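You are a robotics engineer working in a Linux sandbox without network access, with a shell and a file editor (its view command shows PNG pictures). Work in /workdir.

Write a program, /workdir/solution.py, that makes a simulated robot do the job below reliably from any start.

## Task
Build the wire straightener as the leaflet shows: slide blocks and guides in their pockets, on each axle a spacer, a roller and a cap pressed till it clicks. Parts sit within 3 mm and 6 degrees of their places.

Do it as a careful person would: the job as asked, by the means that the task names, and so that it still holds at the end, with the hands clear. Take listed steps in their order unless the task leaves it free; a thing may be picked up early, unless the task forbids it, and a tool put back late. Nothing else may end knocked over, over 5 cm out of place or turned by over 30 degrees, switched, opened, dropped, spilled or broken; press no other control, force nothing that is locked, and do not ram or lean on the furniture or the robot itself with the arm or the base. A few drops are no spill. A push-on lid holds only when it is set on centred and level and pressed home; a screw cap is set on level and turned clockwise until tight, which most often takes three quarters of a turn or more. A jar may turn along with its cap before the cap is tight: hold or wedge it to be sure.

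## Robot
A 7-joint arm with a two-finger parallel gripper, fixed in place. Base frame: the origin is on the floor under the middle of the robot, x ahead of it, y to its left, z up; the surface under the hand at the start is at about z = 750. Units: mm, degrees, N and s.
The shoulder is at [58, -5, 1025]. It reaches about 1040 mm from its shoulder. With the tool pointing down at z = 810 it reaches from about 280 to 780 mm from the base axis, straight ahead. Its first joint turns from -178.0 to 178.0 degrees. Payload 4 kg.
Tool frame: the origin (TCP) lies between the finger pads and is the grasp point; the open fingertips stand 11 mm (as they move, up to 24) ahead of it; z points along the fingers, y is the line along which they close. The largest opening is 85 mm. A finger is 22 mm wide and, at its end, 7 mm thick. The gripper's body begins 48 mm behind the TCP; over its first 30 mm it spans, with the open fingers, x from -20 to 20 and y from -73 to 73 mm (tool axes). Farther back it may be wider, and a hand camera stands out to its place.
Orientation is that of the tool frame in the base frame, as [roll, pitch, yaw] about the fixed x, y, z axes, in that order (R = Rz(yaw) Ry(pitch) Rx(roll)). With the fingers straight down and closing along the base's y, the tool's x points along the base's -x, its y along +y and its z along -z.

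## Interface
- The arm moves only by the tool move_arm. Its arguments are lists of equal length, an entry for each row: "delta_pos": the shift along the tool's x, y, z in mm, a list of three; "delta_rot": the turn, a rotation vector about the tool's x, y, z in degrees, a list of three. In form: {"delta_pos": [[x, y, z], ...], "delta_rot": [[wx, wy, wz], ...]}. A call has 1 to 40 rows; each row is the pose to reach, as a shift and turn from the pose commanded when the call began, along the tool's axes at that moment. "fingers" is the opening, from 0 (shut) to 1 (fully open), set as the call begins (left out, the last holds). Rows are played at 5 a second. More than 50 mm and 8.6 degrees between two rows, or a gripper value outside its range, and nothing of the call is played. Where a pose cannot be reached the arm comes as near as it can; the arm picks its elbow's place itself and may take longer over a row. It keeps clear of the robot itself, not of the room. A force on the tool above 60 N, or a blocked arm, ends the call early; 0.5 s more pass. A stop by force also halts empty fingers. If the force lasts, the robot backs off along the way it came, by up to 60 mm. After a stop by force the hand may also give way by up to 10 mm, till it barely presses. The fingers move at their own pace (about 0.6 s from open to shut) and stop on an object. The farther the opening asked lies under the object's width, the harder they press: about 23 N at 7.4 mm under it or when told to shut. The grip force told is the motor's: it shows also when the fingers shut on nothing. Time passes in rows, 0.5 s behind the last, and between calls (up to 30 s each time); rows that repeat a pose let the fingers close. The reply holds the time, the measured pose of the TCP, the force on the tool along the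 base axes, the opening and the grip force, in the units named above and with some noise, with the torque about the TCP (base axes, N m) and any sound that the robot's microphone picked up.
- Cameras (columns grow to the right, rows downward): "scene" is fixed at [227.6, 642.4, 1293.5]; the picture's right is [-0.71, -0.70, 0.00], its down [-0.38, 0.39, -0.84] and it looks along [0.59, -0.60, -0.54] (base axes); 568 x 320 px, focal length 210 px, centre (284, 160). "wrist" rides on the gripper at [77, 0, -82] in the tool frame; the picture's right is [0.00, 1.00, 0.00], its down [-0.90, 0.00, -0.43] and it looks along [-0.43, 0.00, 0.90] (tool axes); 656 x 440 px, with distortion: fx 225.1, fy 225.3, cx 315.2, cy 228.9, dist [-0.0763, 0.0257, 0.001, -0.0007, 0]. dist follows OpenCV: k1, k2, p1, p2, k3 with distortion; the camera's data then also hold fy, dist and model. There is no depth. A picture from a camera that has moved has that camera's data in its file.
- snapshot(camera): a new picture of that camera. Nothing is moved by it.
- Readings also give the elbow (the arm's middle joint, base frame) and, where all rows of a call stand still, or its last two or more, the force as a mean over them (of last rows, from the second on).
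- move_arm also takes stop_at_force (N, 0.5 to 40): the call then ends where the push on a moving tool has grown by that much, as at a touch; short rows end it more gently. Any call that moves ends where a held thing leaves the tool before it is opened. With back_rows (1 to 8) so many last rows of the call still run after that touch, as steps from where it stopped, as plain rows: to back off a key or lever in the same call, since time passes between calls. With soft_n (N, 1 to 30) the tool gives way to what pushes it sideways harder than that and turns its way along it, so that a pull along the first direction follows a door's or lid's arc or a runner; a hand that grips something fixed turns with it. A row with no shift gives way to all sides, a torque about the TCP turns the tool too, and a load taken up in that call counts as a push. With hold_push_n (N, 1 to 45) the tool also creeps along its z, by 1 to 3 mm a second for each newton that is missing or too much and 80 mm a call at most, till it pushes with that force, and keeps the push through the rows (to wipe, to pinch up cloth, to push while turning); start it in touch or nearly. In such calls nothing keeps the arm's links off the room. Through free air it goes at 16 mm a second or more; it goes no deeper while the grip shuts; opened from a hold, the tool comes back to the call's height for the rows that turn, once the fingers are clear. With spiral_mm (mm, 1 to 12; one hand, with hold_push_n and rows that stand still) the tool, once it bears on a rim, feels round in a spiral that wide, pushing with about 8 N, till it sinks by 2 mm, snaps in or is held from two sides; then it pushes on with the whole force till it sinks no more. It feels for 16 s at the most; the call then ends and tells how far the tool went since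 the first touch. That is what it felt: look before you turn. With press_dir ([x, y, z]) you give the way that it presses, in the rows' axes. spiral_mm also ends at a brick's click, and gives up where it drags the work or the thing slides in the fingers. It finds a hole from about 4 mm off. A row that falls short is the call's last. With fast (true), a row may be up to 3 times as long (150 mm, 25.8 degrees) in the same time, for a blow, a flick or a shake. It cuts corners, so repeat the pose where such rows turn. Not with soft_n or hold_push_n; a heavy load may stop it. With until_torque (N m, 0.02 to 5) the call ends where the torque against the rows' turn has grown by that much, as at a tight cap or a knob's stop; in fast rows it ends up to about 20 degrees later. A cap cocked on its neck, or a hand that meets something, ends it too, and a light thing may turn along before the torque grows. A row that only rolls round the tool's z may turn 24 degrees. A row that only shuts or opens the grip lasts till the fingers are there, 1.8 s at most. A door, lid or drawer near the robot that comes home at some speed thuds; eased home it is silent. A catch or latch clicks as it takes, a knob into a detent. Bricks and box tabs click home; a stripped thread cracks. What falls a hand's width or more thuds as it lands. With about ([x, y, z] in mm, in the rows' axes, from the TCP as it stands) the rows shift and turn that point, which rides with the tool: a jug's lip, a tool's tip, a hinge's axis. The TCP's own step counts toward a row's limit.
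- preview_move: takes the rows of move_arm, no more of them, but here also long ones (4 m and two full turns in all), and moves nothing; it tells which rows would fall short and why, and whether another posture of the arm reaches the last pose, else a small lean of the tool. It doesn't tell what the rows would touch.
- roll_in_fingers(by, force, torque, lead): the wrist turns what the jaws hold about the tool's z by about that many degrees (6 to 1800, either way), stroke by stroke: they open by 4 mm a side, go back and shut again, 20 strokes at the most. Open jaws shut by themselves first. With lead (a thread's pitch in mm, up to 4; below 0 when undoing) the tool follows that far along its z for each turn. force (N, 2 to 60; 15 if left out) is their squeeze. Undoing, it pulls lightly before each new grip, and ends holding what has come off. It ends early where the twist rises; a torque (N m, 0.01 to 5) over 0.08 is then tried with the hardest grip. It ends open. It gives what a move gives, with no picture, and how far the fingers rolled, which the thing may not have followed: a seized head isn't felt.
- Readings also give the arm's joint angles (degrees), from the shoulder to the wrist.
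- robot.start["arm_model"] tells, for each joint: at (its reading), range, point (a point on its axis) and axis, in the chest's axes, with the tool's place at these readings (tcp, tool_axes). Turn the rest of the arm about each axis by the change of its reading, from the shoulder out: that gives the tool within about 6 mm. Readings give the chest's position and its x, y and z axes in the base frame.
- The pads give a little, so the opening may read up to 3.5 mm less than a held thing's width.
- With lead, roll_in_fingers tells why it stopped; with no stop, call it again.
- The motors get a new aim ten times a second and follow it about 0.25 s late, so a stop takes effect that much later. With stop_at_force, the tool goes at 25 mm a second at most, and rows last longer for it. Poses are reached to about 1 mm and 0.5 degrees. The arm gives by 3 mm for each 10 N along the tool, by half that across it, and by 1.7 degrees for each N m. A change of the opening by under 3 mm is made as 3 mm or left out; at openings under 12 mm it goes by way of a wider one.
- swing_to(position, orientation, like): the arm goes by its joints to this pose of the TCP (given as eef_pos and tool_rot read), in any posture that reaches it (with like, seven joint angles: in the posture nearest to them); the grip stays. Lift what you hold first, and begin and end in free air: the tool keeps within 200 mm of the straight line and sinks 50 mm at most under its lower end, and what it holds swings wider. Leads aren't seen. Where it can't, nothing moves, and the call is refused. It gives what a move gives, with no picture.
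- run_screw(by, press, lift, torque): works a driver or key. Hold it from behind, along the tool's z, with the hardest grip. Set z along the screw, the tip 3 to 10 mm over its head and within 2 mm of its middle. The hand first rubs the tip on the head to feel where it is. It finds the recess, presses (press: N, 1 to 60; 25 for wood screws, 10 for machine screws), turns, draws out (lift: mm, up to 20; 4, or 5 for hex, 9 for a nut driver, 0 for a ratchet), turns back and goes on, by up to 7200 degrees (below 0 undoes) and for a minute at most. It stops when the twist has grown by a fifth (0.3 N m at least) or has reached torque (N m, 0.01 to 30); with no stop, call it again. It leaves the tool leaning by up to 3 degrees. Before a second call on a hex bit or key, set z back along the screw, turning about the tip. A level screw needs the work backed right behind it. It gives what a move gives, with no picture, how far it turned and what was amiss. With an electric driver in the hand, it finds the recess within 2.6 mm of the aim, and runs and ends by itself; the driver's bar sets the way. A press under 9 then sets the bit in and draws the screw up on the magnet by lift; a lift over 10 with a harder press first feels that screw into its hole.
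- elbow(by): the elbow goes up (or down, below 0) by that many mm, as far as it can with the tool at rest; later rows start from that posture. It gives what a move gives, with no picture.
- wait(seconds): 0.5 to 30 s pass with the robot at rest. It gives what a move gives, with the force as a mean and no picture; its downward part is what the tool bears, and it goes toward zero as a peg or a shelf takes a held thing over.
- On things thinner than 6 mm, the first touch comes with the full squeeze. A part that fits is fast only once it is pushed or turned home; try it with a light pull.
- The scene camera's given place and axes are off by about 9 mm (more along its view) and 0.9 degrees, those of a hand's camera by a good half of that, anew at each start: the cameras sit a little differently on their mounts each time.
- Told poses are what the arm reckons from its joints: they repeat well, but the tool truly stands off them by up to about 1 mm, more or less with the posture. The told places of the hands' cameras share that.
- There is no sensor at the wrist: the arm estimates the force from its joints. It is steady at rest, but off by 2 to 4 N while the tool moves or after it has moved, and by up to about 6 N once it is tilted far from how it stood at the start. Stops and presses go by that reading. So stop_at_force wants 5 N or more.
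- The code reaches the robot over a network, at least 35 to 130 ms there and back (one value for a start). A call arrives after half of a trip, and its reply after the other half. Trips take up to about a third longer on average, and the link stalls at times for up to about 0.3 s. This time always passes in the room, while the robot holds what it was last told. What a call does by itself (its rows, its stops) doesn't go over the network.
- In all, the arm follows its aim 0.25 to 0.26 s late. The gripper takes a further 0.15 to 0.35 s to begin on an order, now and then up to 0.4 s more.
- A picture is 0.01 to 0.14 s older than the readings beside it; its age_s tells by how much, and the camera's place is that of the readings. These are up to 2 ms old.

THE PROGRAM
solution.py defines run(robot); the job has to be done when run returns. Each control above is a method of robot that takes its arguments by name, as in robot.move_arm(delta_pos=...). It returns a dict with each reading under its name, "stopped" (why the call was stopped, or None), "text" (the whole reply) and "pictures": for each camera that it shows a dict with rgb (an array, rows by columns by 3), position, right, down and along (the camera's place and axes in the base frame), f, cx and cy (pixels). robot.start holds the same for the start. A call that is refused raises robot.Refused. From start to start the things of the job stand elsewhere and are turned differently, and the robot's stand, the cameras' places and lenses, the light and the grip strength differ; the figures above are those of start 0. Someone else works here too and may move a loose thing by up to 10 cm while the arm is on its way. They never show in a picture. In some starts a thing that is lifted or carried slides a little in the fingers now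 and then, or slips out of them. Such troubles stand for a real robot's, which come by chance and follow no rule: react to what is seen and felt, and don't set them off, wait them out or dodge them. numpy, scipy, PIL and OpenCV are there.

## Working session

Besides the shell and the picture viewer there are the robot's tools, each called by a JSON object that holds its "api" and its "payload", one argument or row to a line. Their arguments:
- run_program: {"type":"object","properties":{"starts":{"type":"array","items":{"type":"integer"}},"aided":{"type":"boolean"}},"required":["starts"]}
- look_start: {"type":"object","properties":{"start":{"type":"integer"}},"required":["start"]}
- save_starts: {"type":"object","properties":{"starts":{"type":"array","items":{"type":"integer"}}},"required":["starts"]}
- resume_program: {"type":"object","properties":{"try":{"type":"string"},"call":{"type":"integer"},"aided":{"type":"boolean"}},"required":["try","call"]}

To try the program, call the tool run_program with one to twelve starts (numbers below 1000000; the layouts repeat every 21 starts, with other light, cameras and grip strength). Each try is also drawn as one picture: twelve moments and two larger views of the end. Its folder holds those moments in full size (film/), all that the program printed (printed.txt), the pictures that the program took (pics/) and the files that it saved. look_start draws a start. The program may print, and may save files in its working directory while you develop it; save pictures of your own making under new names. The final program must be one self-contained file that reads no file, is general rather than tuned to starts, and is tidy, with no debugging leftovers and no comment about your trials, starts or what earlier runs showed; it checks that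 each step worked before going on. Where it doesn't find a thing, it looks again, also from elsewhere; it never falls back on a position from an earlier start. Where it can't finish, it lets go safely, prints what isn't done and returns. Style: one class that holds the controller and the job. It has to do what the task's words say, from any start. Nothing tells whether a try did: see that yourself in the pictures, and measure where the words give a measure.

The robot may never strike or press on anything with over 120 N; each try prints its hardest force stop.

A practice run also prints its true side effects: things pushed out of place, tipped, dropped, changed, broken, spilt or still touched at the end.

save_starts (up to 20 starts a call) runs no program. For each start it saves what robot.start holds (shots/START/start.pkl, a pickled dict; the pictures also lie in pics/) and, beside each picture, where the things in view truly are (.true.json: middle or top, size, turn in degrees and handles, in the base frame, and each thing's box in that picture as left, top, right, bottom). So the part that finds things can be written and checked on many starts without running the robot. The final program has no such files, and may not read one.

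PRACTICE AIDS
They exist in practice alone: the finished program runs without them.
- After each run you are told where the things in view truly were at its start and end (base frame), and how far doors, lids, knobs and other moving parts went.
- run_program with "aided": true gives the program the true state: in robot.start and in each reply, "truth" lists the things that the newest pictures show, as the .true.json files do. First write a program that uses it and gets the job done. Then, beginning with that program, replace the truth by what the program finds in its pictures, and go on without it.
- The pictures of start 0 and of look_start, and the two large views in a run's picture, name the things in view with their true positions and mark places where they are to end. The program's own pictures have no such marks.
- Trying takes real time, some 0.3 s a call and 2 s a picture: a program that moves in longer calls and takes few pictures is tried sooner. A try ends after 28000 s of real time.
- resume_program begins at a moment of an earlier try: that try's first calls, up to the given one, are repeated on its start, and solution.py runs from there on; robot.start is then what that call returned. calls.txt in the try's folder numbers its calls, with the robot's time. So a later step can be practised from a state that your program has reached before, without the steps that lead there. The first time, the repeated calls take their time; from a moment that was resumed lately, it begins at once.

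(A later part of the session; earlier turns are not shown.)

```bash
cd /workdir; cat src/0_head.py src/1_init.py src/2_arm.py
```

```text
"""Builds the wire straightener: slide blocks, spacers, rollers, caps and guides, in the leaflet's order.

The hand camera is first calibrated on the markings of the kit board. The board, the bed and the parts are then found
by fitting their shapes to its pictures. Parts that are tipped over or hard to reach are stood up on a free spot first.
Poses are 4 x 4 matrices in the base frame; units are mm, degrees and N.
"""
from itertools import combinations, product
from types import SimpleNamespace

import cv2
import numpy as np
from scipy.optimize import least_squares
from scipy.spatial import ConvexHull
from scipy.spatial.transform import Rotation

X, Y, Z = np.eye(3)
inv, norm = np.linalg.inv, np.linalg.norm

MOST_TRIES, MOST_PRESSES, MOST_SETBACKS = 9, 2, 40  # for a slot, for a cap, in all

# The arm and the hand.
UPPER_ARM, FOREARM, HAND = 420.8, 314.4, 309.5
SHOULDER_OFFSET, ELBOW_OFFSET = 11.8, 12.8
JOINT_LOW = np.array([-165, -118, -165, 18, -100, 8, -165])
JOINT_HIGH = np.array([165, 118, 165, 138, 100, 110, 165])
EASY_POSTURE = np.array([15, 55, 0, 60, 0, 50, 0])
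SWIVELS = np.array([0, -15, 15, -30, 30, -45, 45])
FULL_OPENING = 85.0
PAD_HALF_WIDTH, PAD_LENGTH = 11, 37
LIFT = 45  # how far over a grip the hand arrives and leaves
CLEAR_HEIGHT = 150  # of the tool over the table, clear of the kit
FINGER_REACH = ([0, 17, 34, 51, 68, 85], [23.9, 24.1, 23.1, 20.6, 16.6, 10.7])  # opening, tips ahead of the TCP

# The kit. A part's origin is the middle of its body and its z is its axis; the bed's origin is under its middle.
BOARD_SIZE = (350, 660, 12)
BED_SIZE = (90, 260, 14)
AXLE_RADIUS, AXLE_TOP, BOSS_TOP, POCKET_RIM = 4, 63, 32, 22
FIXED_AXLES = [(14, 66), (14, 0), (14, -66)]
BLOCK_POCKETS = [(-14, 33), (-14, -33)]
GUIDE_POCKETS = [(0, 112), (0, -112)]
CARTON_HEIGHT = 110
SURVEY_ROW = (-350, -180, 0, 170, 320)  # where the camera looks, along the board
FREE_BEHIND = 35  # behind the board, up to the shelf and the leaflet
WOOD = np.array([0.405, 0.333, 0.262])  # the board's shares of red, green and blue in white light
RING_RADII = (6.8, 10.2)  # the dark seal in a roller's face
EYELET_HEIGHT = 11.5  # above a guide's middle
# seat: height in the bed; entry: depth of its way in; rights: a tilt from which it still settles upright
KINDS = {
    "block": SimpleNamespace(size=(32, 26, 18), round=False, bevel=0.5, colour="blue", seat=23.0, entry=8, rights=20),
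    "spacer": SimpleNamespace(size=(18, 18, 10), round=True, bevel=0.8, colour="yellow", seat=37.0, entry=31, rights=30),
    "roller": SimpleNamespace(size=(32, 32, 12), round=True, bevel=0.5, colour="dark", seat=48.0, entry=21, rights=35),
    "cap": SimpleNamespace(size=(16, 16, 13), round=True, bevel=1.0, colour="red", seat=60.5, entry=9, rights=24),
    "guide": SimpleNamespace(size=(22, 16, 45), round=False, bevel=0.5, colour="yellow", seat=36.5, entry=8, rights=0),
}


def shift(at):
    """The pose (or poses) of a plain translation."""
    at = np.asarray(at, float)
    pose = np.tile(np.eye(4), at.shape[:-1] + (1, 1))
    pose[..., :3, 3] = at
    return pose


def turn(axis, degrees=1.0):
    """The pose (or poses) of a plain rotation."""
    vector = np.asarray(degrees, float)[..., None] * axis
    pose = shift(0 * vector)
    pose[..., :3, :3] = Rotation.from_rotvec(vector.reshape(-1, 3), degrees=True).as_matrix().reshape(
        vector.shape + (3,))
    return pose


def carry(pose, points):
    """Points given in a pose's own axes, in the axes that the pose is given in."""
    return points @ np.swapaxes(pose[..., :3, :3], -1, -2) + pose[..., None, :3, 3]


def unit(vectors):
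    return vectors / np.maximum(norm(vectors, axis=-1, keepdims=True), 1e-9)


def angle(a, b):
    return np.degrees(np.arccos(np.clip(np.sum(unit(a) * unit(b), -1), -1, 1)))


def grid(*axes):
    """Every combination of the values, a row each."""
    return np.stack(np.meshgrid(*axes, indexing="ij"), -1).reshape(-1, len(axes)).astype(float)


def circle(radius, z, count=24):
    turns = np.arange(count) * 2 * np.pi / count
    return np.c_[radius * np.cos(turns), radius * np.sin(turns), np.full(count, z)]


def ramp(values, zero, one):
    return np.clip((values - zero) / (one - zero), 0, 1)


def leeway(axis, along, across):
    """The weights that let a vector stray this far along an axis and across it."""
    share = np.outer(unit(axis), unit(axis))
    return share / along ** 2 + (np.eye(3) - share) / across ** 2


def solid(pose, size, cylinder=False):
    return SimpleNamespace(pose=pose, half=np.asarray(size, float) / 2, cylinder=cylinder)


def span(pose, x, y, z):
    """The box that fills these ranges of a pose's axes."""
    return solid(pose @ shift(np.mean([x, y, z], 1)), np.ptp([x, y, z], axis=1))


# How far a fitted shape may shift (mm) and turn (degrees) from its first guess.
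RESTING = leeway(Z, 0.5, 20), leeway(Z, 40, 0.3)
NEARBY = leeway(Z, 0.5, 3), leeway(Z, 3, 0.3)
FREE = leeway(Z, 20, 20), leeway(Z, 40, 40)


class Builder:
    """The controller and the job."""

    def __init__(self, robot):
        self.robot = robot
        self.clicked = False
        self.lag = 0.0  # how far the tool is kept above the pose that the arm aims for
        self.off_centre = 0.0  # where the fingers meet, along the tool's y
        self.note(robot.start)
        points = robot.start["arm_model"]["point"]
        self.shoulder = np.add(robot.start["chest position"], [points[0][0], points[0][1], points[1][2]])
        self.mount = np.eye(4)  # the camera's true pose in its told one
        self.lens = (inv(self.tool) @ self.make_view(robot.start["pictures"]["wrist"]).told)[:3, 3]
        self.white = np.ones(3)  # the gains that take out the camera's colour cast
        self.shapes = self.make_shapes()
        self.hand_points, self.grip_lists = {}, {}
        self.random = np.random.default_rng(0)
        self.table = 750.0
        self.board = self.bed = self.held = None
        self.oriented = False  # whether the camera's place, the board and the bed are known
        self.focus = self.target = None  # the place where a part is being fetched, and the slot that is being filled
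        self.furniture, self.loose, self.troubles = [], [], []
        axles = FIXED_AXLES + BLOCK_POCKETS
        self.slots = [SimpleNamespace(kind=kind, at=np.array(at, float), filled=False, tries=0, presses=0)
                      for kind, places in zip(KINDS, (BLOCK_POCKETS, axles, axles, axles, GUIDE_POCKETS))
                      for at in places]

    # ---------------------------------------------------------------- the arm

    def note(self, reply):
        """Takes over the readings of a reply."""
        self.tool = shift(reply["eef_pos"])
        self.tool[:3, :3] = Rotation.from_euler("xyz", reply["tool_rot"], degrees=True).as_matrix()
        self.joints = np.array(reply["joint angles"], float)
        self.opening = reply["grip_width"]
        self.force = np.array(reply["wrist_force"], float)
        self.clicked |= any(sound in str(reply.get("heard")) for sound in ("snap", "click"))
        return reply

    def move(self, goal, step=35.0, rest=1, **options):
        """Moves the tool straight to a pose; tells whether it got there without a stop."""
        delta = inv(self.tool) @ goal
        way, twist = delta[:3, 3], Rotation.from_matrix(delta[:3, :3]).as_rotvec(degrees=True)
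        rows = min(int(max(norm(way) / step, norm(twist) / 6)) + 1, 40 - rest)
        share = np.minimum(np.arange(1, rows + rest + 1) / rows, 1)[:, None]
        reply = self.robot.move_arm(delta_pos=(share * way).tolist(), delta_rot=(share * twist).tolist(), **options)
        stopped = self.note(reply)["stopped"]
        self.lag = 0.0 if stopped else self.lag + self.tool[2, 3] - goal[2, 3]
        return not stopped

    def settle(self, goal, **options):
        """Moves to a pose and takes out what the joints' friction leaves over."""
        for slack in (0.6, 0.8, 1.0):
            if not self.move(goal, **options):
                return False
            if norm(self.tool[:2, 3] - goal[:2, 3]) < slack and abs(self.tool[2, 3] - goal[2, 3]) < slack:
                break
        return True

    def fingers(self, opening):
        still = [[0.0, 0.0, 0.0]] * 4
        self.note(self.robot.move_arm(delta_pos=still, delta_rot=still,
                                      fingers=float(np.clip(opening / FULL_OPENING, 0, 1))))

    def postures(self, tools):
        """Joint angles (pose, posture, joint) for tool poses, and each posture's strain: inf where it's out of range."""
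        wrist = (tools[:, :3, 3] - HAND * tools[:, :3, 2] - self.shoulder)[:, None]
        far, out = norm(wrist, axis=-1, keepdims=True), unit(wrist)
        up = unit(Z - out[..., 2:] * out)
        along = np.minimum((UPPER_ARM ** 2 - FOREARM ** 2 + far ** 2) / (2 * far), UPPER_ARM)
        swivel = np.radians(SWIVELS)[:, None]
        elbow = along * out + np.sqrt(UPPER_ARM ** 2 - along ** 2) * (
            np.cos(swivel) * up + np.sin(swivel) * np.cross(up, out))

        def aim(vector):
            return np.degrees(np.arctan2(vector[..., 1], vector[..., 0])), angle(vector, Z)

        q1, q2 = aim(elbow)
        link = (turn(Z, q1) @ turn(Y, q2))[..., :3, :3]
        q3, q4 = aim(np.einsum("nkij,nki->nkj", link, wrist - elbow))
        link = link @ (turn(Z, q3) @ turn(Y, q4))[..., :3, :3]
        hand = np.swapaxes(link, -1, -2) @ tools[:, None, :3, :3]
        q5, q6 = aim(hand[..., :, 2])
        q7 = np.degrees(np.arctan2(hand[..., 2, 1], hand[..., 2, 0]))
        joints = np.stack([q1, q2, -q3, q4, -q5, q6, q7], -1)
        room = np.minimum(joints - JOINT_LOW, JOINT_HIGH - joints)
        strain = np.sum(np.maximum(1 - room / 14, 0) ** 2, -1) + 0.5 * (SWIVELS / 45) ** 2 + 0.3 * (q5 / 90) ** 2
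        return joints, np.where(room.min(-1) > 0, strain, np.inf)

    def best_postures(self, tools, near, lift=0):
        """For each tool pose, the easiest posture at `lift` above it that can also go down to it, and its cost."""
        joints, strain = self.postures(shift(lift * Z) @ tools)
        if lift:
            low, low_strain = self.postures(tools)
            strain = np.where(abs(low - joints).max(-1) < 45, np.maximum(strain, low_strain), np.inf)
        cost = strain + abs(joints - near).max(-1) / 200
        rows, best = np.arange(len(tools)), cost.argmin(1)
        return joints[rows, best], cost[rows, best]

    def forward(self, joints):
        """The tool poses at these joint angles."""
        q = joints.T
        return (shift(self.shoulder) @ turn(Z, q[0]) @ turn(Y, q[1]) @ shift([0, -SHOULDER_OFFSET, UPPER_ARM])
                @ turn(Z, -q[2]) @ turn(Y, q[3]) @ shift([0, ELBOW_OFFSET, FOREARM]) @ turn(Z, -q[4])
                @ turn(Y, q[5]) @ turn(Z, 180 - q[6]) @ shift(HAND * Z))

    def clearance(self, tools, solids):
        """How far the hand and its load stay from the solids at each of these tool poses."""
        gaps = self.hand_gaps(tools, self.opening, solids)
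        if self.held:
            gaps = np.minimum(gaps, self.gaps(carry(tools @ self.held.grip, self.corners(self.held.kind)), solids))
        return gaps

    def swing_is_clear(self, start, end, solids):
        """Whether the joints' way between two (pose, joints) stations is clear, and no tighter than at its ends."""
        turns = abs(end[1] - start[1])
        share = np.linspace(0, 1, 8 + int(turns[:4].max() + turns.max() / 6))[:, None]
        tools = self.forward(start[1] + share * (end[1] - start[1]))
        line = start[0][:3, 3] + share * (end[0][:3, 3] - start[0][:3, 3])
        tools[:, :3, 3] += (1 - share) * (line[0] - tools[0, :3, 3]) + share * (line[-1] - tools[-1, :3, 3])
        gaps = self.clearance(tools, solids)
        wanted = np.min([gaps[k] - 1 + 0.1 * norm(tools[:, :3, 3] - line[k], axis=1) for k in (0, -1)], 0)
        return ((gaps > np.minimum(wanted, 12)).all() and norm(tools[:, :3, 3] - line, axis=1).max() < 160
                and tools[:, 2, 3].min() > line[:, 2].min() - 35)

    def travel(self, goal, joints):
        """Swings to a pose in the given posture, by way of higher and nearer stations where the direct way is barred.

        Tells whether there was a way.
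        """
        def raised(pose, near, by):
            inward = unit((self.shoulder - pose[:3, 3]) * [1, 1, 0])
            poses = shift(by * Z + np.outer([0, 0.5, 1, 1.5], by * inward)) @ pose
            found, costs = self.best_postures(poses, near)
            costs[self.clearance(poses, solids) < 15] = np.inf
            best = np.argmin(costs + ([0, 0.1, 0.2, 0.3] if by < 50 else [0.3, 0.15, 0, 0.1]))
            return [(poses[best], found[best])] if np.isfinite(costs[best]) else []

        def routes():
            start, end = (self.tool, self.joints), (goal, joints)
            yield [start, end]
            halfway = (start[1] + end[1]) / 2
            for by in (20, 45, 80, 130, 180):
                first, last = raised(*start, by), raised(*end, by)
                middle = raised(self.forward(halfway[None])[0], halfway, by)
                for stations in (first, last, middle, first + last, first + middle + last):
                    if stations:
                        yield [start, *stations, end]

        solids = self.obstacles()
        for route in routes():
            if all(self.swing_is_clear(a, b, solids) for a, b in zip(route, route[1:])) and self.swing(*route[1]):
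                return all(self.swing(*station) for station in route[2:])
        return False

    def swing(self, pose, joints):
        """Goes by the joints to a pose; tells whether the arm found a way."""
        turned = Rotation.from_matrix(pose[:3, :3]).as_euler("xyz", degrees=True)
        try:
            reply = self.robot.swing_to(position=pose[:3, 3].tolist(), orientation=turned.tolist(), like=joints.tolist())
        except self.robot.Refused:
            return False
        self.lag = 0.0
        if self.note(reply)["stopped"]:
            raise RuntimeError(f"a swing was cut short: {reply['stopped']}")
        return True

    @staticmethod
    def facing(yaw, tilt):
        """The tool pointing down, with its tip tilted away from the camera's side, and turned about the vertical."""
        return turn(Z, yaw) @ turn(Y, 180 - np.asarray(tilt))

    # ---------------------------------------------------------------- room for the hand

    @staticmethod
    def hand_solids(opening):
        """The hand in its own axes: pads, finger links, knuckles and body, then wrist and cameras."""
        half, tip, own = opening / 2, np.interp(opening, *FINGER_REACH), np.eye(4)
        boxes = []
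        for x, y, z in (((-11, 11), (0, 7), (-37, 0)), ((-7.5, 7.5), (7, 13), (-26, -6)),
                        ((-9, 9), (7, 17), (-42, -26)), ((-16, 16), (1, 31), (-62, -39))):
            boxes += [span(own, x, side * (half + np.array(y)), tip + np.array(z)) for side in (-1, 1)]
        return boxes + [span(own, (-20, 20), (-73, 73), (-100, -50)), span(own, (-42, 42), (-42, 42), (-330, -78)),
                        span(own, (62, 108), (-24, 24), (-122, -68)), span(own, (35, 82), (-48, 48), (-172, -135))]

    def hand_gaps(self, tools, opening, solids, tips_only=False):
        """How far the hand stays from the solids at each of these tool poses."""
        key = round(opening), tips_only
        if key not in self.hand_points:
            points = []
            for box in self.hand_solids(key[0])[:2 if tips_only else None]:
                pitch = 5.5 if box.half.max() < 19 and box.half.min() < 4 else 6 + box.half.max() / 6
                ticks = grid(*(np.linspace(-1, 1, int(2 * half / pitch + 1.9)) for half in box.half))
                sides = np.sum(abs(ticks) == 1, 1)
                keep = (sides > 1) & (ticks[:, 2] > 0) if tips_only else sides > 0
                points.append(carry(box.pose, ticks[keep] * box.half))
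            self.hand_points[key] = np.vstack(points)
        return self.gaps(carry(tools, self.hand_points[key]), solids)

    @staticmethod
    def gaps(clouds, solids, beyond=20.0):
        """The least distance of each point cloud from the solids (below 0 inside), as far as `beyond`."""
        points = np.ascontiguousarray(clouds.reshape(-1, 3).T)
        least = np.full(points.shape[1], float(beyond))
        low, high = points.min(1, initial=np.inf), points.max(1, initial=-np.inf)
        for body in solids:
            middle, extent = body.pose[:3, 3], abs(body.pose[:3, :3]) @ body.half + beyond
            if (low > middle + extent).any() or (high < middle - extent).any():
                continue
            near = np.flatnonzero(points[2] < middle[2] + extent[2])
            for axis in (1, 0):
                near = near[abs(points[axis, near] - middle[axis]) < extent[axis]]
            local = abs(body.pose[:3, :3].T @ (points[:, near] - middle[:, None]))
            if body.cylinder:
                local[0], local[1] = np.hypot(local[0], local[1]), 0
            over = local - body.half[:, None]
            least[near] = np.minimum(least[near], norm(np.maximum(over, 0), axis=0) + np.minimum(over.max(0), 0))
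        return least.reshape(clouds.shape[:-1]).min(-1)

    @staticmethod
    def part_solids(kind, pose):
        spec = KINDS[kind]
        solids = [solid(pose, spec.size, spec.round)]
        if kind == "block":
            length = AXLE_TOP - BOSS_TOP
            solids.append(solid(pose @ shift((spec.size[2] + length) / 2 * Z), (2 * AXLE_RADIUS,) * 2 + (length,), True))
        return solids

    def corners(self, kind):
        """Points on the outside of a part, in its own axes."""
        points = self.shapes[kind].vertices
        return np.vstack([points, (AXLE_TOP - KINDS[kind].seat) * Z]) if kind == "block" else points

    def slabs(self):
        """The board and the bed's plate, as far as they have been found."""
        return [solid(pose @ shift(height * Z), size) for pose, height, size in
                ((self.board, 0, BOARD_SIZE), (self.bed, BED_SIZE[2] / 2, BED_SIZE)) if pose is not None]

    def bed_fittings(self):
        """The cleats that hold the bed, and its bosses, axles and pocket rims."""
        if self.bed is None:
            return []
        solids = []
        for side in (-1, 1):
            solids += [span(self.bed, (46 * side, 55 * side), (-32, 32), (0, 6.5)),
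                       span(self.bed, (-22, 22), (131 * side, 140 * side), (0, 6.5))]
        for x, y in FIXED_AXLES:
            solids += [solid(self.bed @ shift([x, y, top / 2]), (across, across, top), True)
                       for across, top in ((20, BOSS_TOP), (2 * AXLE_RADIUS, AXLE_TOP))]
        for kind, pockets in (("block", BLOCK_POCKETS), ("guide", GUIDE_POCKETS)):
            long, wide = np.array(KINDS[kind].size[:2]) / 2 + 4
            for pocket, side in product(pockets, (-1, 1)):
                at = self.bed @ shift([*pocket, 0])
                solids += [span(at, (side * long, side * (long - 3.5)), (-wide, wide), (0, POCKET_RIM)),
                           span(at, (-long, long), (side * wide, side * (wide - 3.5)), (0, POCKET_RIM))]
        return solids

    def fixtures(self):
        table = span(np.eye(4), (0, 1500), (-1500, 1500), (0, self.table))
        return [table] + self.furniture + self.slabs() + self.bed_fittings()

    def fitted_bodies(self, but=None):
        return [body for slot in self.slots if slot.filled and slot is not but
                for body in self.part_solids(slot.kind, self.seat(slot))]

    def part_bodies(self, but=None):
        """The loose and the fitted parts, leaving out one loose part or one slot's part."""
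        return self.fitted_bodies(but) + [body for part in self.loose if part is not but
                                          for body in self.part_solids(part.kind, part.pose)]

    def obstacles(self, but=None):
        return self.fixtures() + self.part_bodies(but)

    def seat(self, slot):
        """The pose of a part in this slot."""
        return self.bed @ shift([*slot.at, KINDS[slot.kind].seat])
```

```bash
cd /workdir; cat src/3_camera.py src/4_shapes.py
```

```text
    # ---------------------------------------------------------------- the hand camera

    def make_view(self, picture):
        told = shift(picture["position"])
        told[:3, :3] = np.transpose([picture["right"], picture["down"], picture["along"]])
        return SimpleNamespace(
            rgb=cv2.GaussianBlur(picture["rgb"], (0, 0), 0.6), maps={}, told=told, tool=self.tool, opening=self.opening,
            focal=np.array([picture["f"], picture.get("fy", picture["f"])]),
            centre=np.array([picture["cx"], picture["cy"]]), dist=np.array(picture.get("dist", np.zeros(5)), float))

    def look(self):
        return self.make_view(self.robot.snapshot(camera="wrist")["pictures"]["wrist"])

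    def look_at(self, target, way, distance, unlike=(), spin=180):
        """Takes a picture of a point from as near the wished way as can be, but not from where others were taken.

        `spin` is the wished side of the camera: 0 toward the robot, 180 away from it.
        """
        wishes = grid([-40, 0, 40], np.arange(-30, 61, 10), np.arange(0, 360, 20), [1, 1.25, 1.6])
        tools = self.facing(self.bearing(target) + wishes[:, 0], wishes[:, 1]) @ turn(Z, wishes[:, 2])
        ways = tools[:, :3, :3] @ unit(0.33 * X - Z)
        eyes = target + ways * distance * wishes[:, 3:]
        tools[:, :3, 3] = eyes - tools[:, :3, :3] @ self.lens
        joints, costs = self.best_postures(tools, self.joints)
        costs += angle(ways, way) / 12 + abs((wishes[:, 2] - spin + 180) % 360 - 180) / 120 + 5 * (wishes[:, 3] - 1)
        for view in unlike:
            costs += np.maximum(28 - angle(ways, self.camera(view)[:3, 3] - target), 0) / 3
        costs += 5 * self.blocked(np.tile(target, (len(eyes), 1)), eyes, self.fixtures())
        order = np.argsort(costs)[:np.isfinite(costs).sum()]
        solids, tries = self.obstacles(), 0
        for i in order:
            if self.hand_gaps(tools[i:i + 1], self.opening, solids)[0] > 15:
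                if self.travel(tools[i], joints[i]):
                    return self.look()
                tries += 1
                if tries == 8:
                    break
        raise RuntimeError("there is no place to look from")

    def bearing(self, point):
        """The direction of a point from the shoulder."""
        return np.degrees(np.arctan2(point[1] - self.shoulder[1], point[0] - self.shoulder[0]))

    def camera(self, view):
        return view.told @ self.mount

    def project(self, view, points):
        camera = self.camera(view)
        local = (camera[:3, :3].T @ (points - camera[:3, 3]).reshape(-1, 3).T).astype(np.float32)
        x, y = np.clip(local[:2] / np.maximum(local[2], 1e-3), -2.5, 2.5)
        k1, k2, p1, p2, k3 = view.dist.tolist()
        r2 = x * x + y * y
        scale = 1 + r2 * (k1 + r2 * (k2 + r2 * k3))
        bent = [x * scale + 2 * p1 * x * y + p2 * (r2 + 2 * x * x), y * scale + p1 * (r2 + 2 * y * y) + 2 * p2 * x * y]
        return (np.transpose(bent) * view.focal + view.centre).reshape(np.shape(points)[:-1] + (2,))

    @staticmethod
    def sights(view, pixels):
        """The directions of pixels in the camera's own axes."""
        matrix = np.array([[view.focal[0], 0, view.centre[0]], [0, view.focal[1], view.centre[1]], Z])
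        flat = cv2.undistortPoints(np.asarray(pixels, float).reshape(-1, 1, 2), matrix, view.dist).reshape(-1, 2)
        return np.c_[flat, np.ones(len(flat))]

    def layer(self, view, name):
        """The picture itself, or how well each pixel fits a class (0 to 255)."""
        if not view.maps:
            red, green, blue = cv2.split(view.rgb * self.white.astype(np.float32))
            warm, lime = (red - green) / (red + green + blue + 15), (green - blue) / (red + green + blue + 15)
            light = view.rgb.max(-1)
            around = cv2.morphologyEx(light, cv2.MORPH_CLOSE, cv2.getStructuringElement(cv2.MORPH_ELLIPSE, (15, 15)))
            classes = dict(red=ramp(warm - 1.2 * np.maximum(lime, 0), 0.05, 0.2),
                           blue=ramp(-lime - 0.7 * warm, 0.02, 0.07),
                           yellow=ramp(lime - 0.5 * abs(warm), 0.065, 0.125),
                           grey=ramp(np.hypot(warm - 0.02, lime), 0.07, 0.03),
                           brown=ramp(warm, 0, 0.045) * ramp(lime, 0.01, 0.04),
                           dark=ramp(light / (around + 5.0), 0.88, 0.45))
            wood = np.percentile(light, 70)
            classes["steel"] = classes["grey"] * ramp(around / wood, 0.45, 0.6)
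            classes["iron"] = np.maximum(classes["grey"], ramp(light / wood, 0.6, 0.4) * (warm > 0))
            hand = np.zeros_like(light)
            for box in self.fingers_in(view):
                pixels = self.project(view, carry(box.pose, grid(*[(-1, 0, 1)] * 3) * box.half))
                cv2.fillConvexPoly(hand, cv2.convexHull(pixels.round().astype(np.int32)), 1)
            classes["clear"] = cv2.dilate(hand, np.ones((13, 13), np.uint8)) == 0
            view.maps = {key: (255 * image).astype(np.uint8) for key, image in classes.items()}
        return view.rgb if name == "rgb" else view.maps[name]

    def read(self, view, name, pixels):
        """A layer's values (0 to 1) at these pixels; 0 outside the picture."""
        count = pixels.size // 2
        rows = np.zeros((count // 64 + 1, 64, 2), np.float32)
        rows.reshape(-1, 2)[:count] = pixels.reshape(-1, 2)
        values = cv2.remap(self.layer(view, name), rows, None, cv2.INTER_LINEAR) / np.float32(255)
        return values.reshape(-1, *values.shape[2:])[:count].reshape(pixels.shape[:-1] + values.shape[2:])

    def sample(self, view, name, points):
        return self.read(view, name, self.project(view, points))

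    @staticmethod
    def blocked(points, eyes, solids):
        """Which points have a solid (taken as a box) between them and the eye."""
        if not solids:
            return np.zeros(len(points), bool)
        poses, halves = np.array([body.pose for body in solids]), np.array([body.half for body in solids])[..., None]
        axes = np.swapaxes(poses[:, :3, :3], 1, 2)
        start = axes @ points.T - axes @ poses[:, :3, 3:]
        way = axes @ (eyes - points).T + 1e-9
        middle, spread = -start / way, halves / abs(way)
        enter, leave = (middle - spread).max(1), (middle + spread).min(1)
        return ((enter < leave) & (leave > 0.01) & (enter < 1)).any(0)

    def fingers_in(self, view):
        """The parts of the hand that show in a view."""
        return [solid(view.tool @ box.pose, 2 * box.half) for box in self.hand_solids(view.opening)[:9]]

    @staticmethod
    def plane(pose, xs, ys):
        """A 2-d array of points in a pose's xy plane."""
        return carry(pose, grid(xs, ys, [0])).reshape(len(xs), len(ys), 3)

    def calibrate(self, views):
        """Finds the camera's true place on its mount, and the board's height, from markings seen in several views."""
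        pitch, patch = 0.8, 13
        for search in (26, 5):
            points = self.plane(self.board @ shift(BOARD_SIZE[2] / 2 * Z),
                                *(np.arange(8 - size / 2, size / 2 - 8, pitch) for size in BOARD_SIZE[:2]))
            maps = []
            for view in views:
                pixels = self.project(view, points)
                flat, brown, clear = (self.read(view, name, pixels) for name in ("rgb", "brown", "clear"))
                coloured = np.max([self.read(view, name, pixels) for name in ("red", "yellow")], 0)
                wood = ((cv2.blur(brown, (9, 9)) > 0.6) & (coloured < 0.5) & (clear > 0.99)
                        & (angle(self.camera(view)[:3, 3] - points, Z) < 55))
                bare = cv2.erode(wood.astype(np.uint8), np.ones((2 * patch + 3,) * 2), borderValue=0)
                maps.append((np.pad(flat.mean(-1), patch + search), bare))
            pairs = []
            for i, (grey, bare) in enumerate(maps):
                inner = cv2.GaussianBlur(grey, (0, 0), 1.5)[patch + search:-patch - search, patch + search:-patch - search]
                marks = cv2.goodFeaturesToTrack(inner, 50, 0.05, 12, mask=bare, blockSize=15)
                for (col, row), j in product([] if marks is None else marks[:, 0].astype(int), range(len(views))):
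                    if j == i or not maps[j][1][row, col]:
                        continue
                    size = 2 * patch + 1
                    scores = cv2.matchTemplate(maps[j][0][row:, col:][:size + 2 * search, :size + 2 * search],
                                               grey[row + search:, col + search:][:size, :size], cv2.TM_CCOEFF_NORMED)
                    _, best, _, (c, r) = cv2.minMaxLoc(scores)
                    if best > 0.7 and 0 < min(c, r) and max(c, r) < 2 * search:
                        moved = [r + self.peak(*scores[r - 1:r + 2, c]), c + self.peak(*scores[r, c - 1:c + 2])]
                        other = points[row, col] + self.board[:3, :2] @ (np.array(moved) - search) * pitch
                        pairs.append([(views[k].told, self.sights(views[k], self.project(views[k], at))[0])
                                      for k, at in ((i, points[row, col]), (j, other))])
            if len(pairs) < 100:
                return False
            told, sights = (np.array([[end[k] for end in pair] for pair in pairs]) for k in (0, 1))

            def mismatch(guess):
                cameras = told @ shift(guess[:3]) @ turn(guess[3:6])
                ways = np.einsum("npij,npj->npi", cameras[..., :3, :3], sights)
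                hits = cameras[..., :2, 3] + ways[..., :2] * (guess[6] - cameras[..., 2:3, 3]) / ways[..., 2:]
                return (hits[:, 0] - hits[:, 1]).ravel()

            found = least_squares(mismatch, np.r_[np.zeros(6), self.table + BOARD_SIZE[2]], loss="soft_l1", f_scale=0.2)
            self.mount = shift(found.x[:3]) @ turn(found.x[3:6])
            self.table = found.x[6] - BOARD_SIZE[2]
            self.board[2, 3] = self.table + BOARD_SIZE[2] / 2
        self.lens = (inv(views[0].tool) @ self.camera(views[0]))[:3, 3]
        print(f"camera calibrated on {len(pairs)} matches, to {np.median(abs(found.fun)):.2f} mm")
        return np.median(abs(found.fun)) < 0.6

    @staticmethod
    def peak(before, at, after):
        """Where the parabola through three neighbouring values peaks, from the middle one."""
        return np.clip((after - before) / np.maximum(2 * (2 * at - before - after), 1e-9), -0.5, 0.5)


    # ---------------------------------------------------------------- fitting shapes to pictures

    @staticmethod
    def outline(vertices, colour, pitch):
        """Points on the edges of a convex body; each is (place, direction, the two faces' normals, outward)."""
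        hull, rows = ConvexHull(vertices), []
        for i, neighbours in enumerate(hull.neighbors):
            for j in neighbours[neighbours > i]:
                one, other = hull.equations[[i, j], :3]
                a, b = vertices[np.intersect1d(hull.simplices[i], hull.simplices[j])]
                count = round(norm(b - a) / pitch + 0.4) if one @ other < 0.9999 else 0
                rows += [(a + (k + 0.5) / count * (b - a), unit(b - a), one, other, one + other) for k in range(count)]
        return colour, np.array(rows)

    def make_shapes(self):
        """The corners and the outlines (by colour class) of the things that are looked for."""
        def body(size, is_round, bevel):
            half = np.array(size) / 2
            if is_round:
                return np.vstack([circle(radius, side * z) for side in (-1, 1)
                                  for radius, z in ((half[0], half[2] - bevel), (half[0] - bevel, half[2]))])
            return np.vstack([grid(*[(-1, 1)] * 3) * (half - bevel * (1 - axis)) for axis in (X, Y, Z)])

        shapes = {}
        for kind, spec in KINDS.items():
            vertices = body(spec.size, spec.round, spec.bevel)
            colour = "steel" if kind == "roller" else spec.colour
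            shapes[kind] = SimpleNamespace(vertices=vertices, outlines=[self.outline(vertices, colour, 2.5)])
        rows = [(point, np.cross(Z, unit(point * [1, 1, 0])), side * Z, 0 * Z, outward * point * [1, 1, 0])
                for side in (-1, 1) for radius, outward in zip(RING_RADII, (-1, 1))
                for point in circle(radius, side * KINDS["roller"].size[2] / 2)]
        shapes["roller"].outlines.append(("dark", np.array(rows)))
        shapes["board"] = SimpleNamespace(outlines=[self.outline(body(BOARD_SIZE, False, 0.3), "brown", 12)])
        # The bed's rim counts only where it is seen from inside, as elsewhere its shadow shows beside it.
        half, rows = np.array(BED_SIZE) / 2 - 0.25, []
        for (out, along), side in product(((X, Y), (Y, X)), (-1, 1)):
            rows += [(side * out * half + place * along + (BED_SIZE[2] - 0.25) * Z, along, -side * out, 0 * Z, side * out)
                     for place in np.arange(3 - half @ along, half @ along - 2, 3)]
        shapes["bed"] = SimpleNamespace(outlines=[("iron", np.array(rows))])
        return shapes

    def edges(self, view, name, pose, reach, hiders):
        """Looks for a shape's outline up to `reach` pixels from where a pose puts it.

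        Gives the outline's visible points, the directions across it, how far off the edge was found, how clear it is,
        and the size of a pixel there.
        """
        eye, found = self.camera(view)[:3, 3], []
        steps = np.arange(-2 * round(reach) - 4, 2 * round(reach) + 5) / 2
        for colour, rows in self.shapes[name].outlines:
            rows = rows @ pose[:3, :3].T
            at = rows[:, 0] + pose[:3, 3]
            sight = unit(eye - at)
            one, other = np.einsum("nki,ni->kn", rows[:, 2:4], sight)
            marking = ~rows[:, 3].any(1)
            shown = np.where(marking, one > 0.3, (one > 0) != (other > 0)) & (abs(np.sum(rows[:, 1] * sight, 1)) < 0.9)
            shown[shown] = ~self.blocked(at[shown], eye, hiders)
            rows, at, across = rows[shown], at[shown], unit(np.cross(rows[shown, 1], sight[shown]))
            across *= np.sign(np.sum(across * rows[:, 4], 1))[:, None]
            here = self.project(view, at)
            way = self.project(view, at + across) - here
            pixels = here[:, None] + steps[:, None] * unit(way)[:, None]
            inside = ((pixels > 1) & (pixels < np.array(view.rgb.shape[1::-1]) - 2)).all((1, 2))
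            rgb, member = self.read(view, "rgb", pixels), self.read(view, colour, pixels)
            slope = norm(rgb[:, 4:-2] - rgb[:, 2:-4], axis=-1)
            drop = np.sqrt(member[:, :-6]) * (1 - member[:, 6:]) * (member[:, :-6] > member[:, 6:] + 0.1)
            response = slope * (drop + 0.02) * np.exp(-0.5 * (steps[3:-3] / reach) ** 2)
            each, best = np.arange(len(at)), response[:, 1:-1].argmax(1) + 1
            off = steps[best + 3] + self.peak(*(slope[each, best + k] for k in (-1, 0, 1))) / 2
            pixel = 1 / (norm(way, axis=1) + 1e-6)
            clear = ramp(drop[each, best], 0, 0.35) * ramp(slope[each, best], 0.005, 0.02)
            found.append([values[inside] for values in (at, across, off * pixel, clear, pixel)])
        return [np.concatenate(values) for values in zip(*found)]

    def fit(self, name, start, views, hiders, freedom, reaches=(7, 6, 4, 3, 2, 2)):
        """Fits a shape's outline to the views; gives its pose and the share of the outline that doesn't match.

        Each of several views may be off a little by itself, as the arm's readings are.
        """
        prior = np.eye(6 + 3 * len(views)) / (0.6 if len(views) > 1 else 0.01) ** 2
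        prior[:3, :3], prior[3:6, 3:6] = freedom[0], freedom[1] * np.degrees(1) ** 2
        hiders = [hiders + self.fingers_in(view) for view in views]
        state, pose = np.zeros(len(prior)), start
        for reach in reaches:
            rows, data = [], []
            for k, view in enumerate(views):
                own = slice(6 + 3 * k, 9 + 3 * k)
                at, across, *found = self.edges(view, name, shift(state[own]) @ pose, reach, hiders[k])
                rows.append(np.zeros((len(at), len(prior))))
                rows[-1][:, :6] = np.c_[across, np.cross(at - pose[:3, 3], across)]
                rows[-1][:, own] = across
                data.append(found)
            rows, (off, clear, pixel) = np.vstack(rows), np.hstack(data)
            if clear.sum() < 6:
                return start, 1.0
            change = 0 * state
            for scale in (reach, reach / 2, reach / 4):
                weights = clear / pixel ** 2 / (1 + ((off - rows @ change) / (pixel * scale)) ** 2) ** 2
                change = np.linalg.solve(rows.T * weights @ rows + prior, rows.T @ (weights * off) - prior @ state)
            state += change
            pose = shift(state[:3] + start[:3, 3]) @ turn(np.degrees(state[3:6])) @ shift(-start[:3, 3]) @ start
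        return pose, 1 - np.mean(clear * np.exp(-0.5 * ((off - rows @ change) / (0.5 * pixel + 0.2)) ** 2))

    def turn_right_way(self, part, views, hiders):
        """Tells a part's two ends apart by its axle, hole or eyelet, and notes whether the views showed enough."""
        size, evidence = KINDS[part.kind].size, 0.0
        if part.kind == "guide":
            normals, layer, sign = np.repeat([Y, -Y], 6, 0), "yellow", -1
            points = normals * size[1] / 2 + EYELET_HEIGHT * Z + np.tile(circle(3.5, 0, 6)[:, [0, 2, 1]], (2, 1))
        elif part.kind == "block":
            normals, layer, sign, points = np.tile(Z, (6, 1)), "blue", -1, circle(1, size[2] / 2 + 4, 6)
        else:
            normals, layer, sign, points = np.tile(-Z, (6, 1)), "dark", 1, circle(1.5, -size[2] / 2, 6)
        poses = part.pose, part.pose @ turn(Y, 180)
        for view, (pose, side) in product(views, zip(poses, (1, -1))):
            at, eye = carry(pose, points), self.camera(view)[:3, 3]
            facing = ramp(np.sum(normals @ pose[:3, :3].T * unit(eye - at), 1), 0.2, 0.6)
            facing *= ~self.blocked(at, eye, hiders) * (self.sample(view, "clear", at) > 0.99)
            evidence += side * sign * facing @ (self.sample(view, layer, at) - 0.45) / 6
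        if part.kind == "block" and abs(part.pose[2, 2]) > 0.6:
            evidence = part.pose[2, 2]
        part.sure = part.kind in ("spacer", "roller") or abs(evidence) > 0.2
        part.pose = poses[int(evidence < 0 if abs(evidence) > 0.1 and part.kind not in ("spacer", "roller")
                              else part.pose[2, 2] < 0)]
        part.marked = part.pose[:3, :3] @ normals[0]
```

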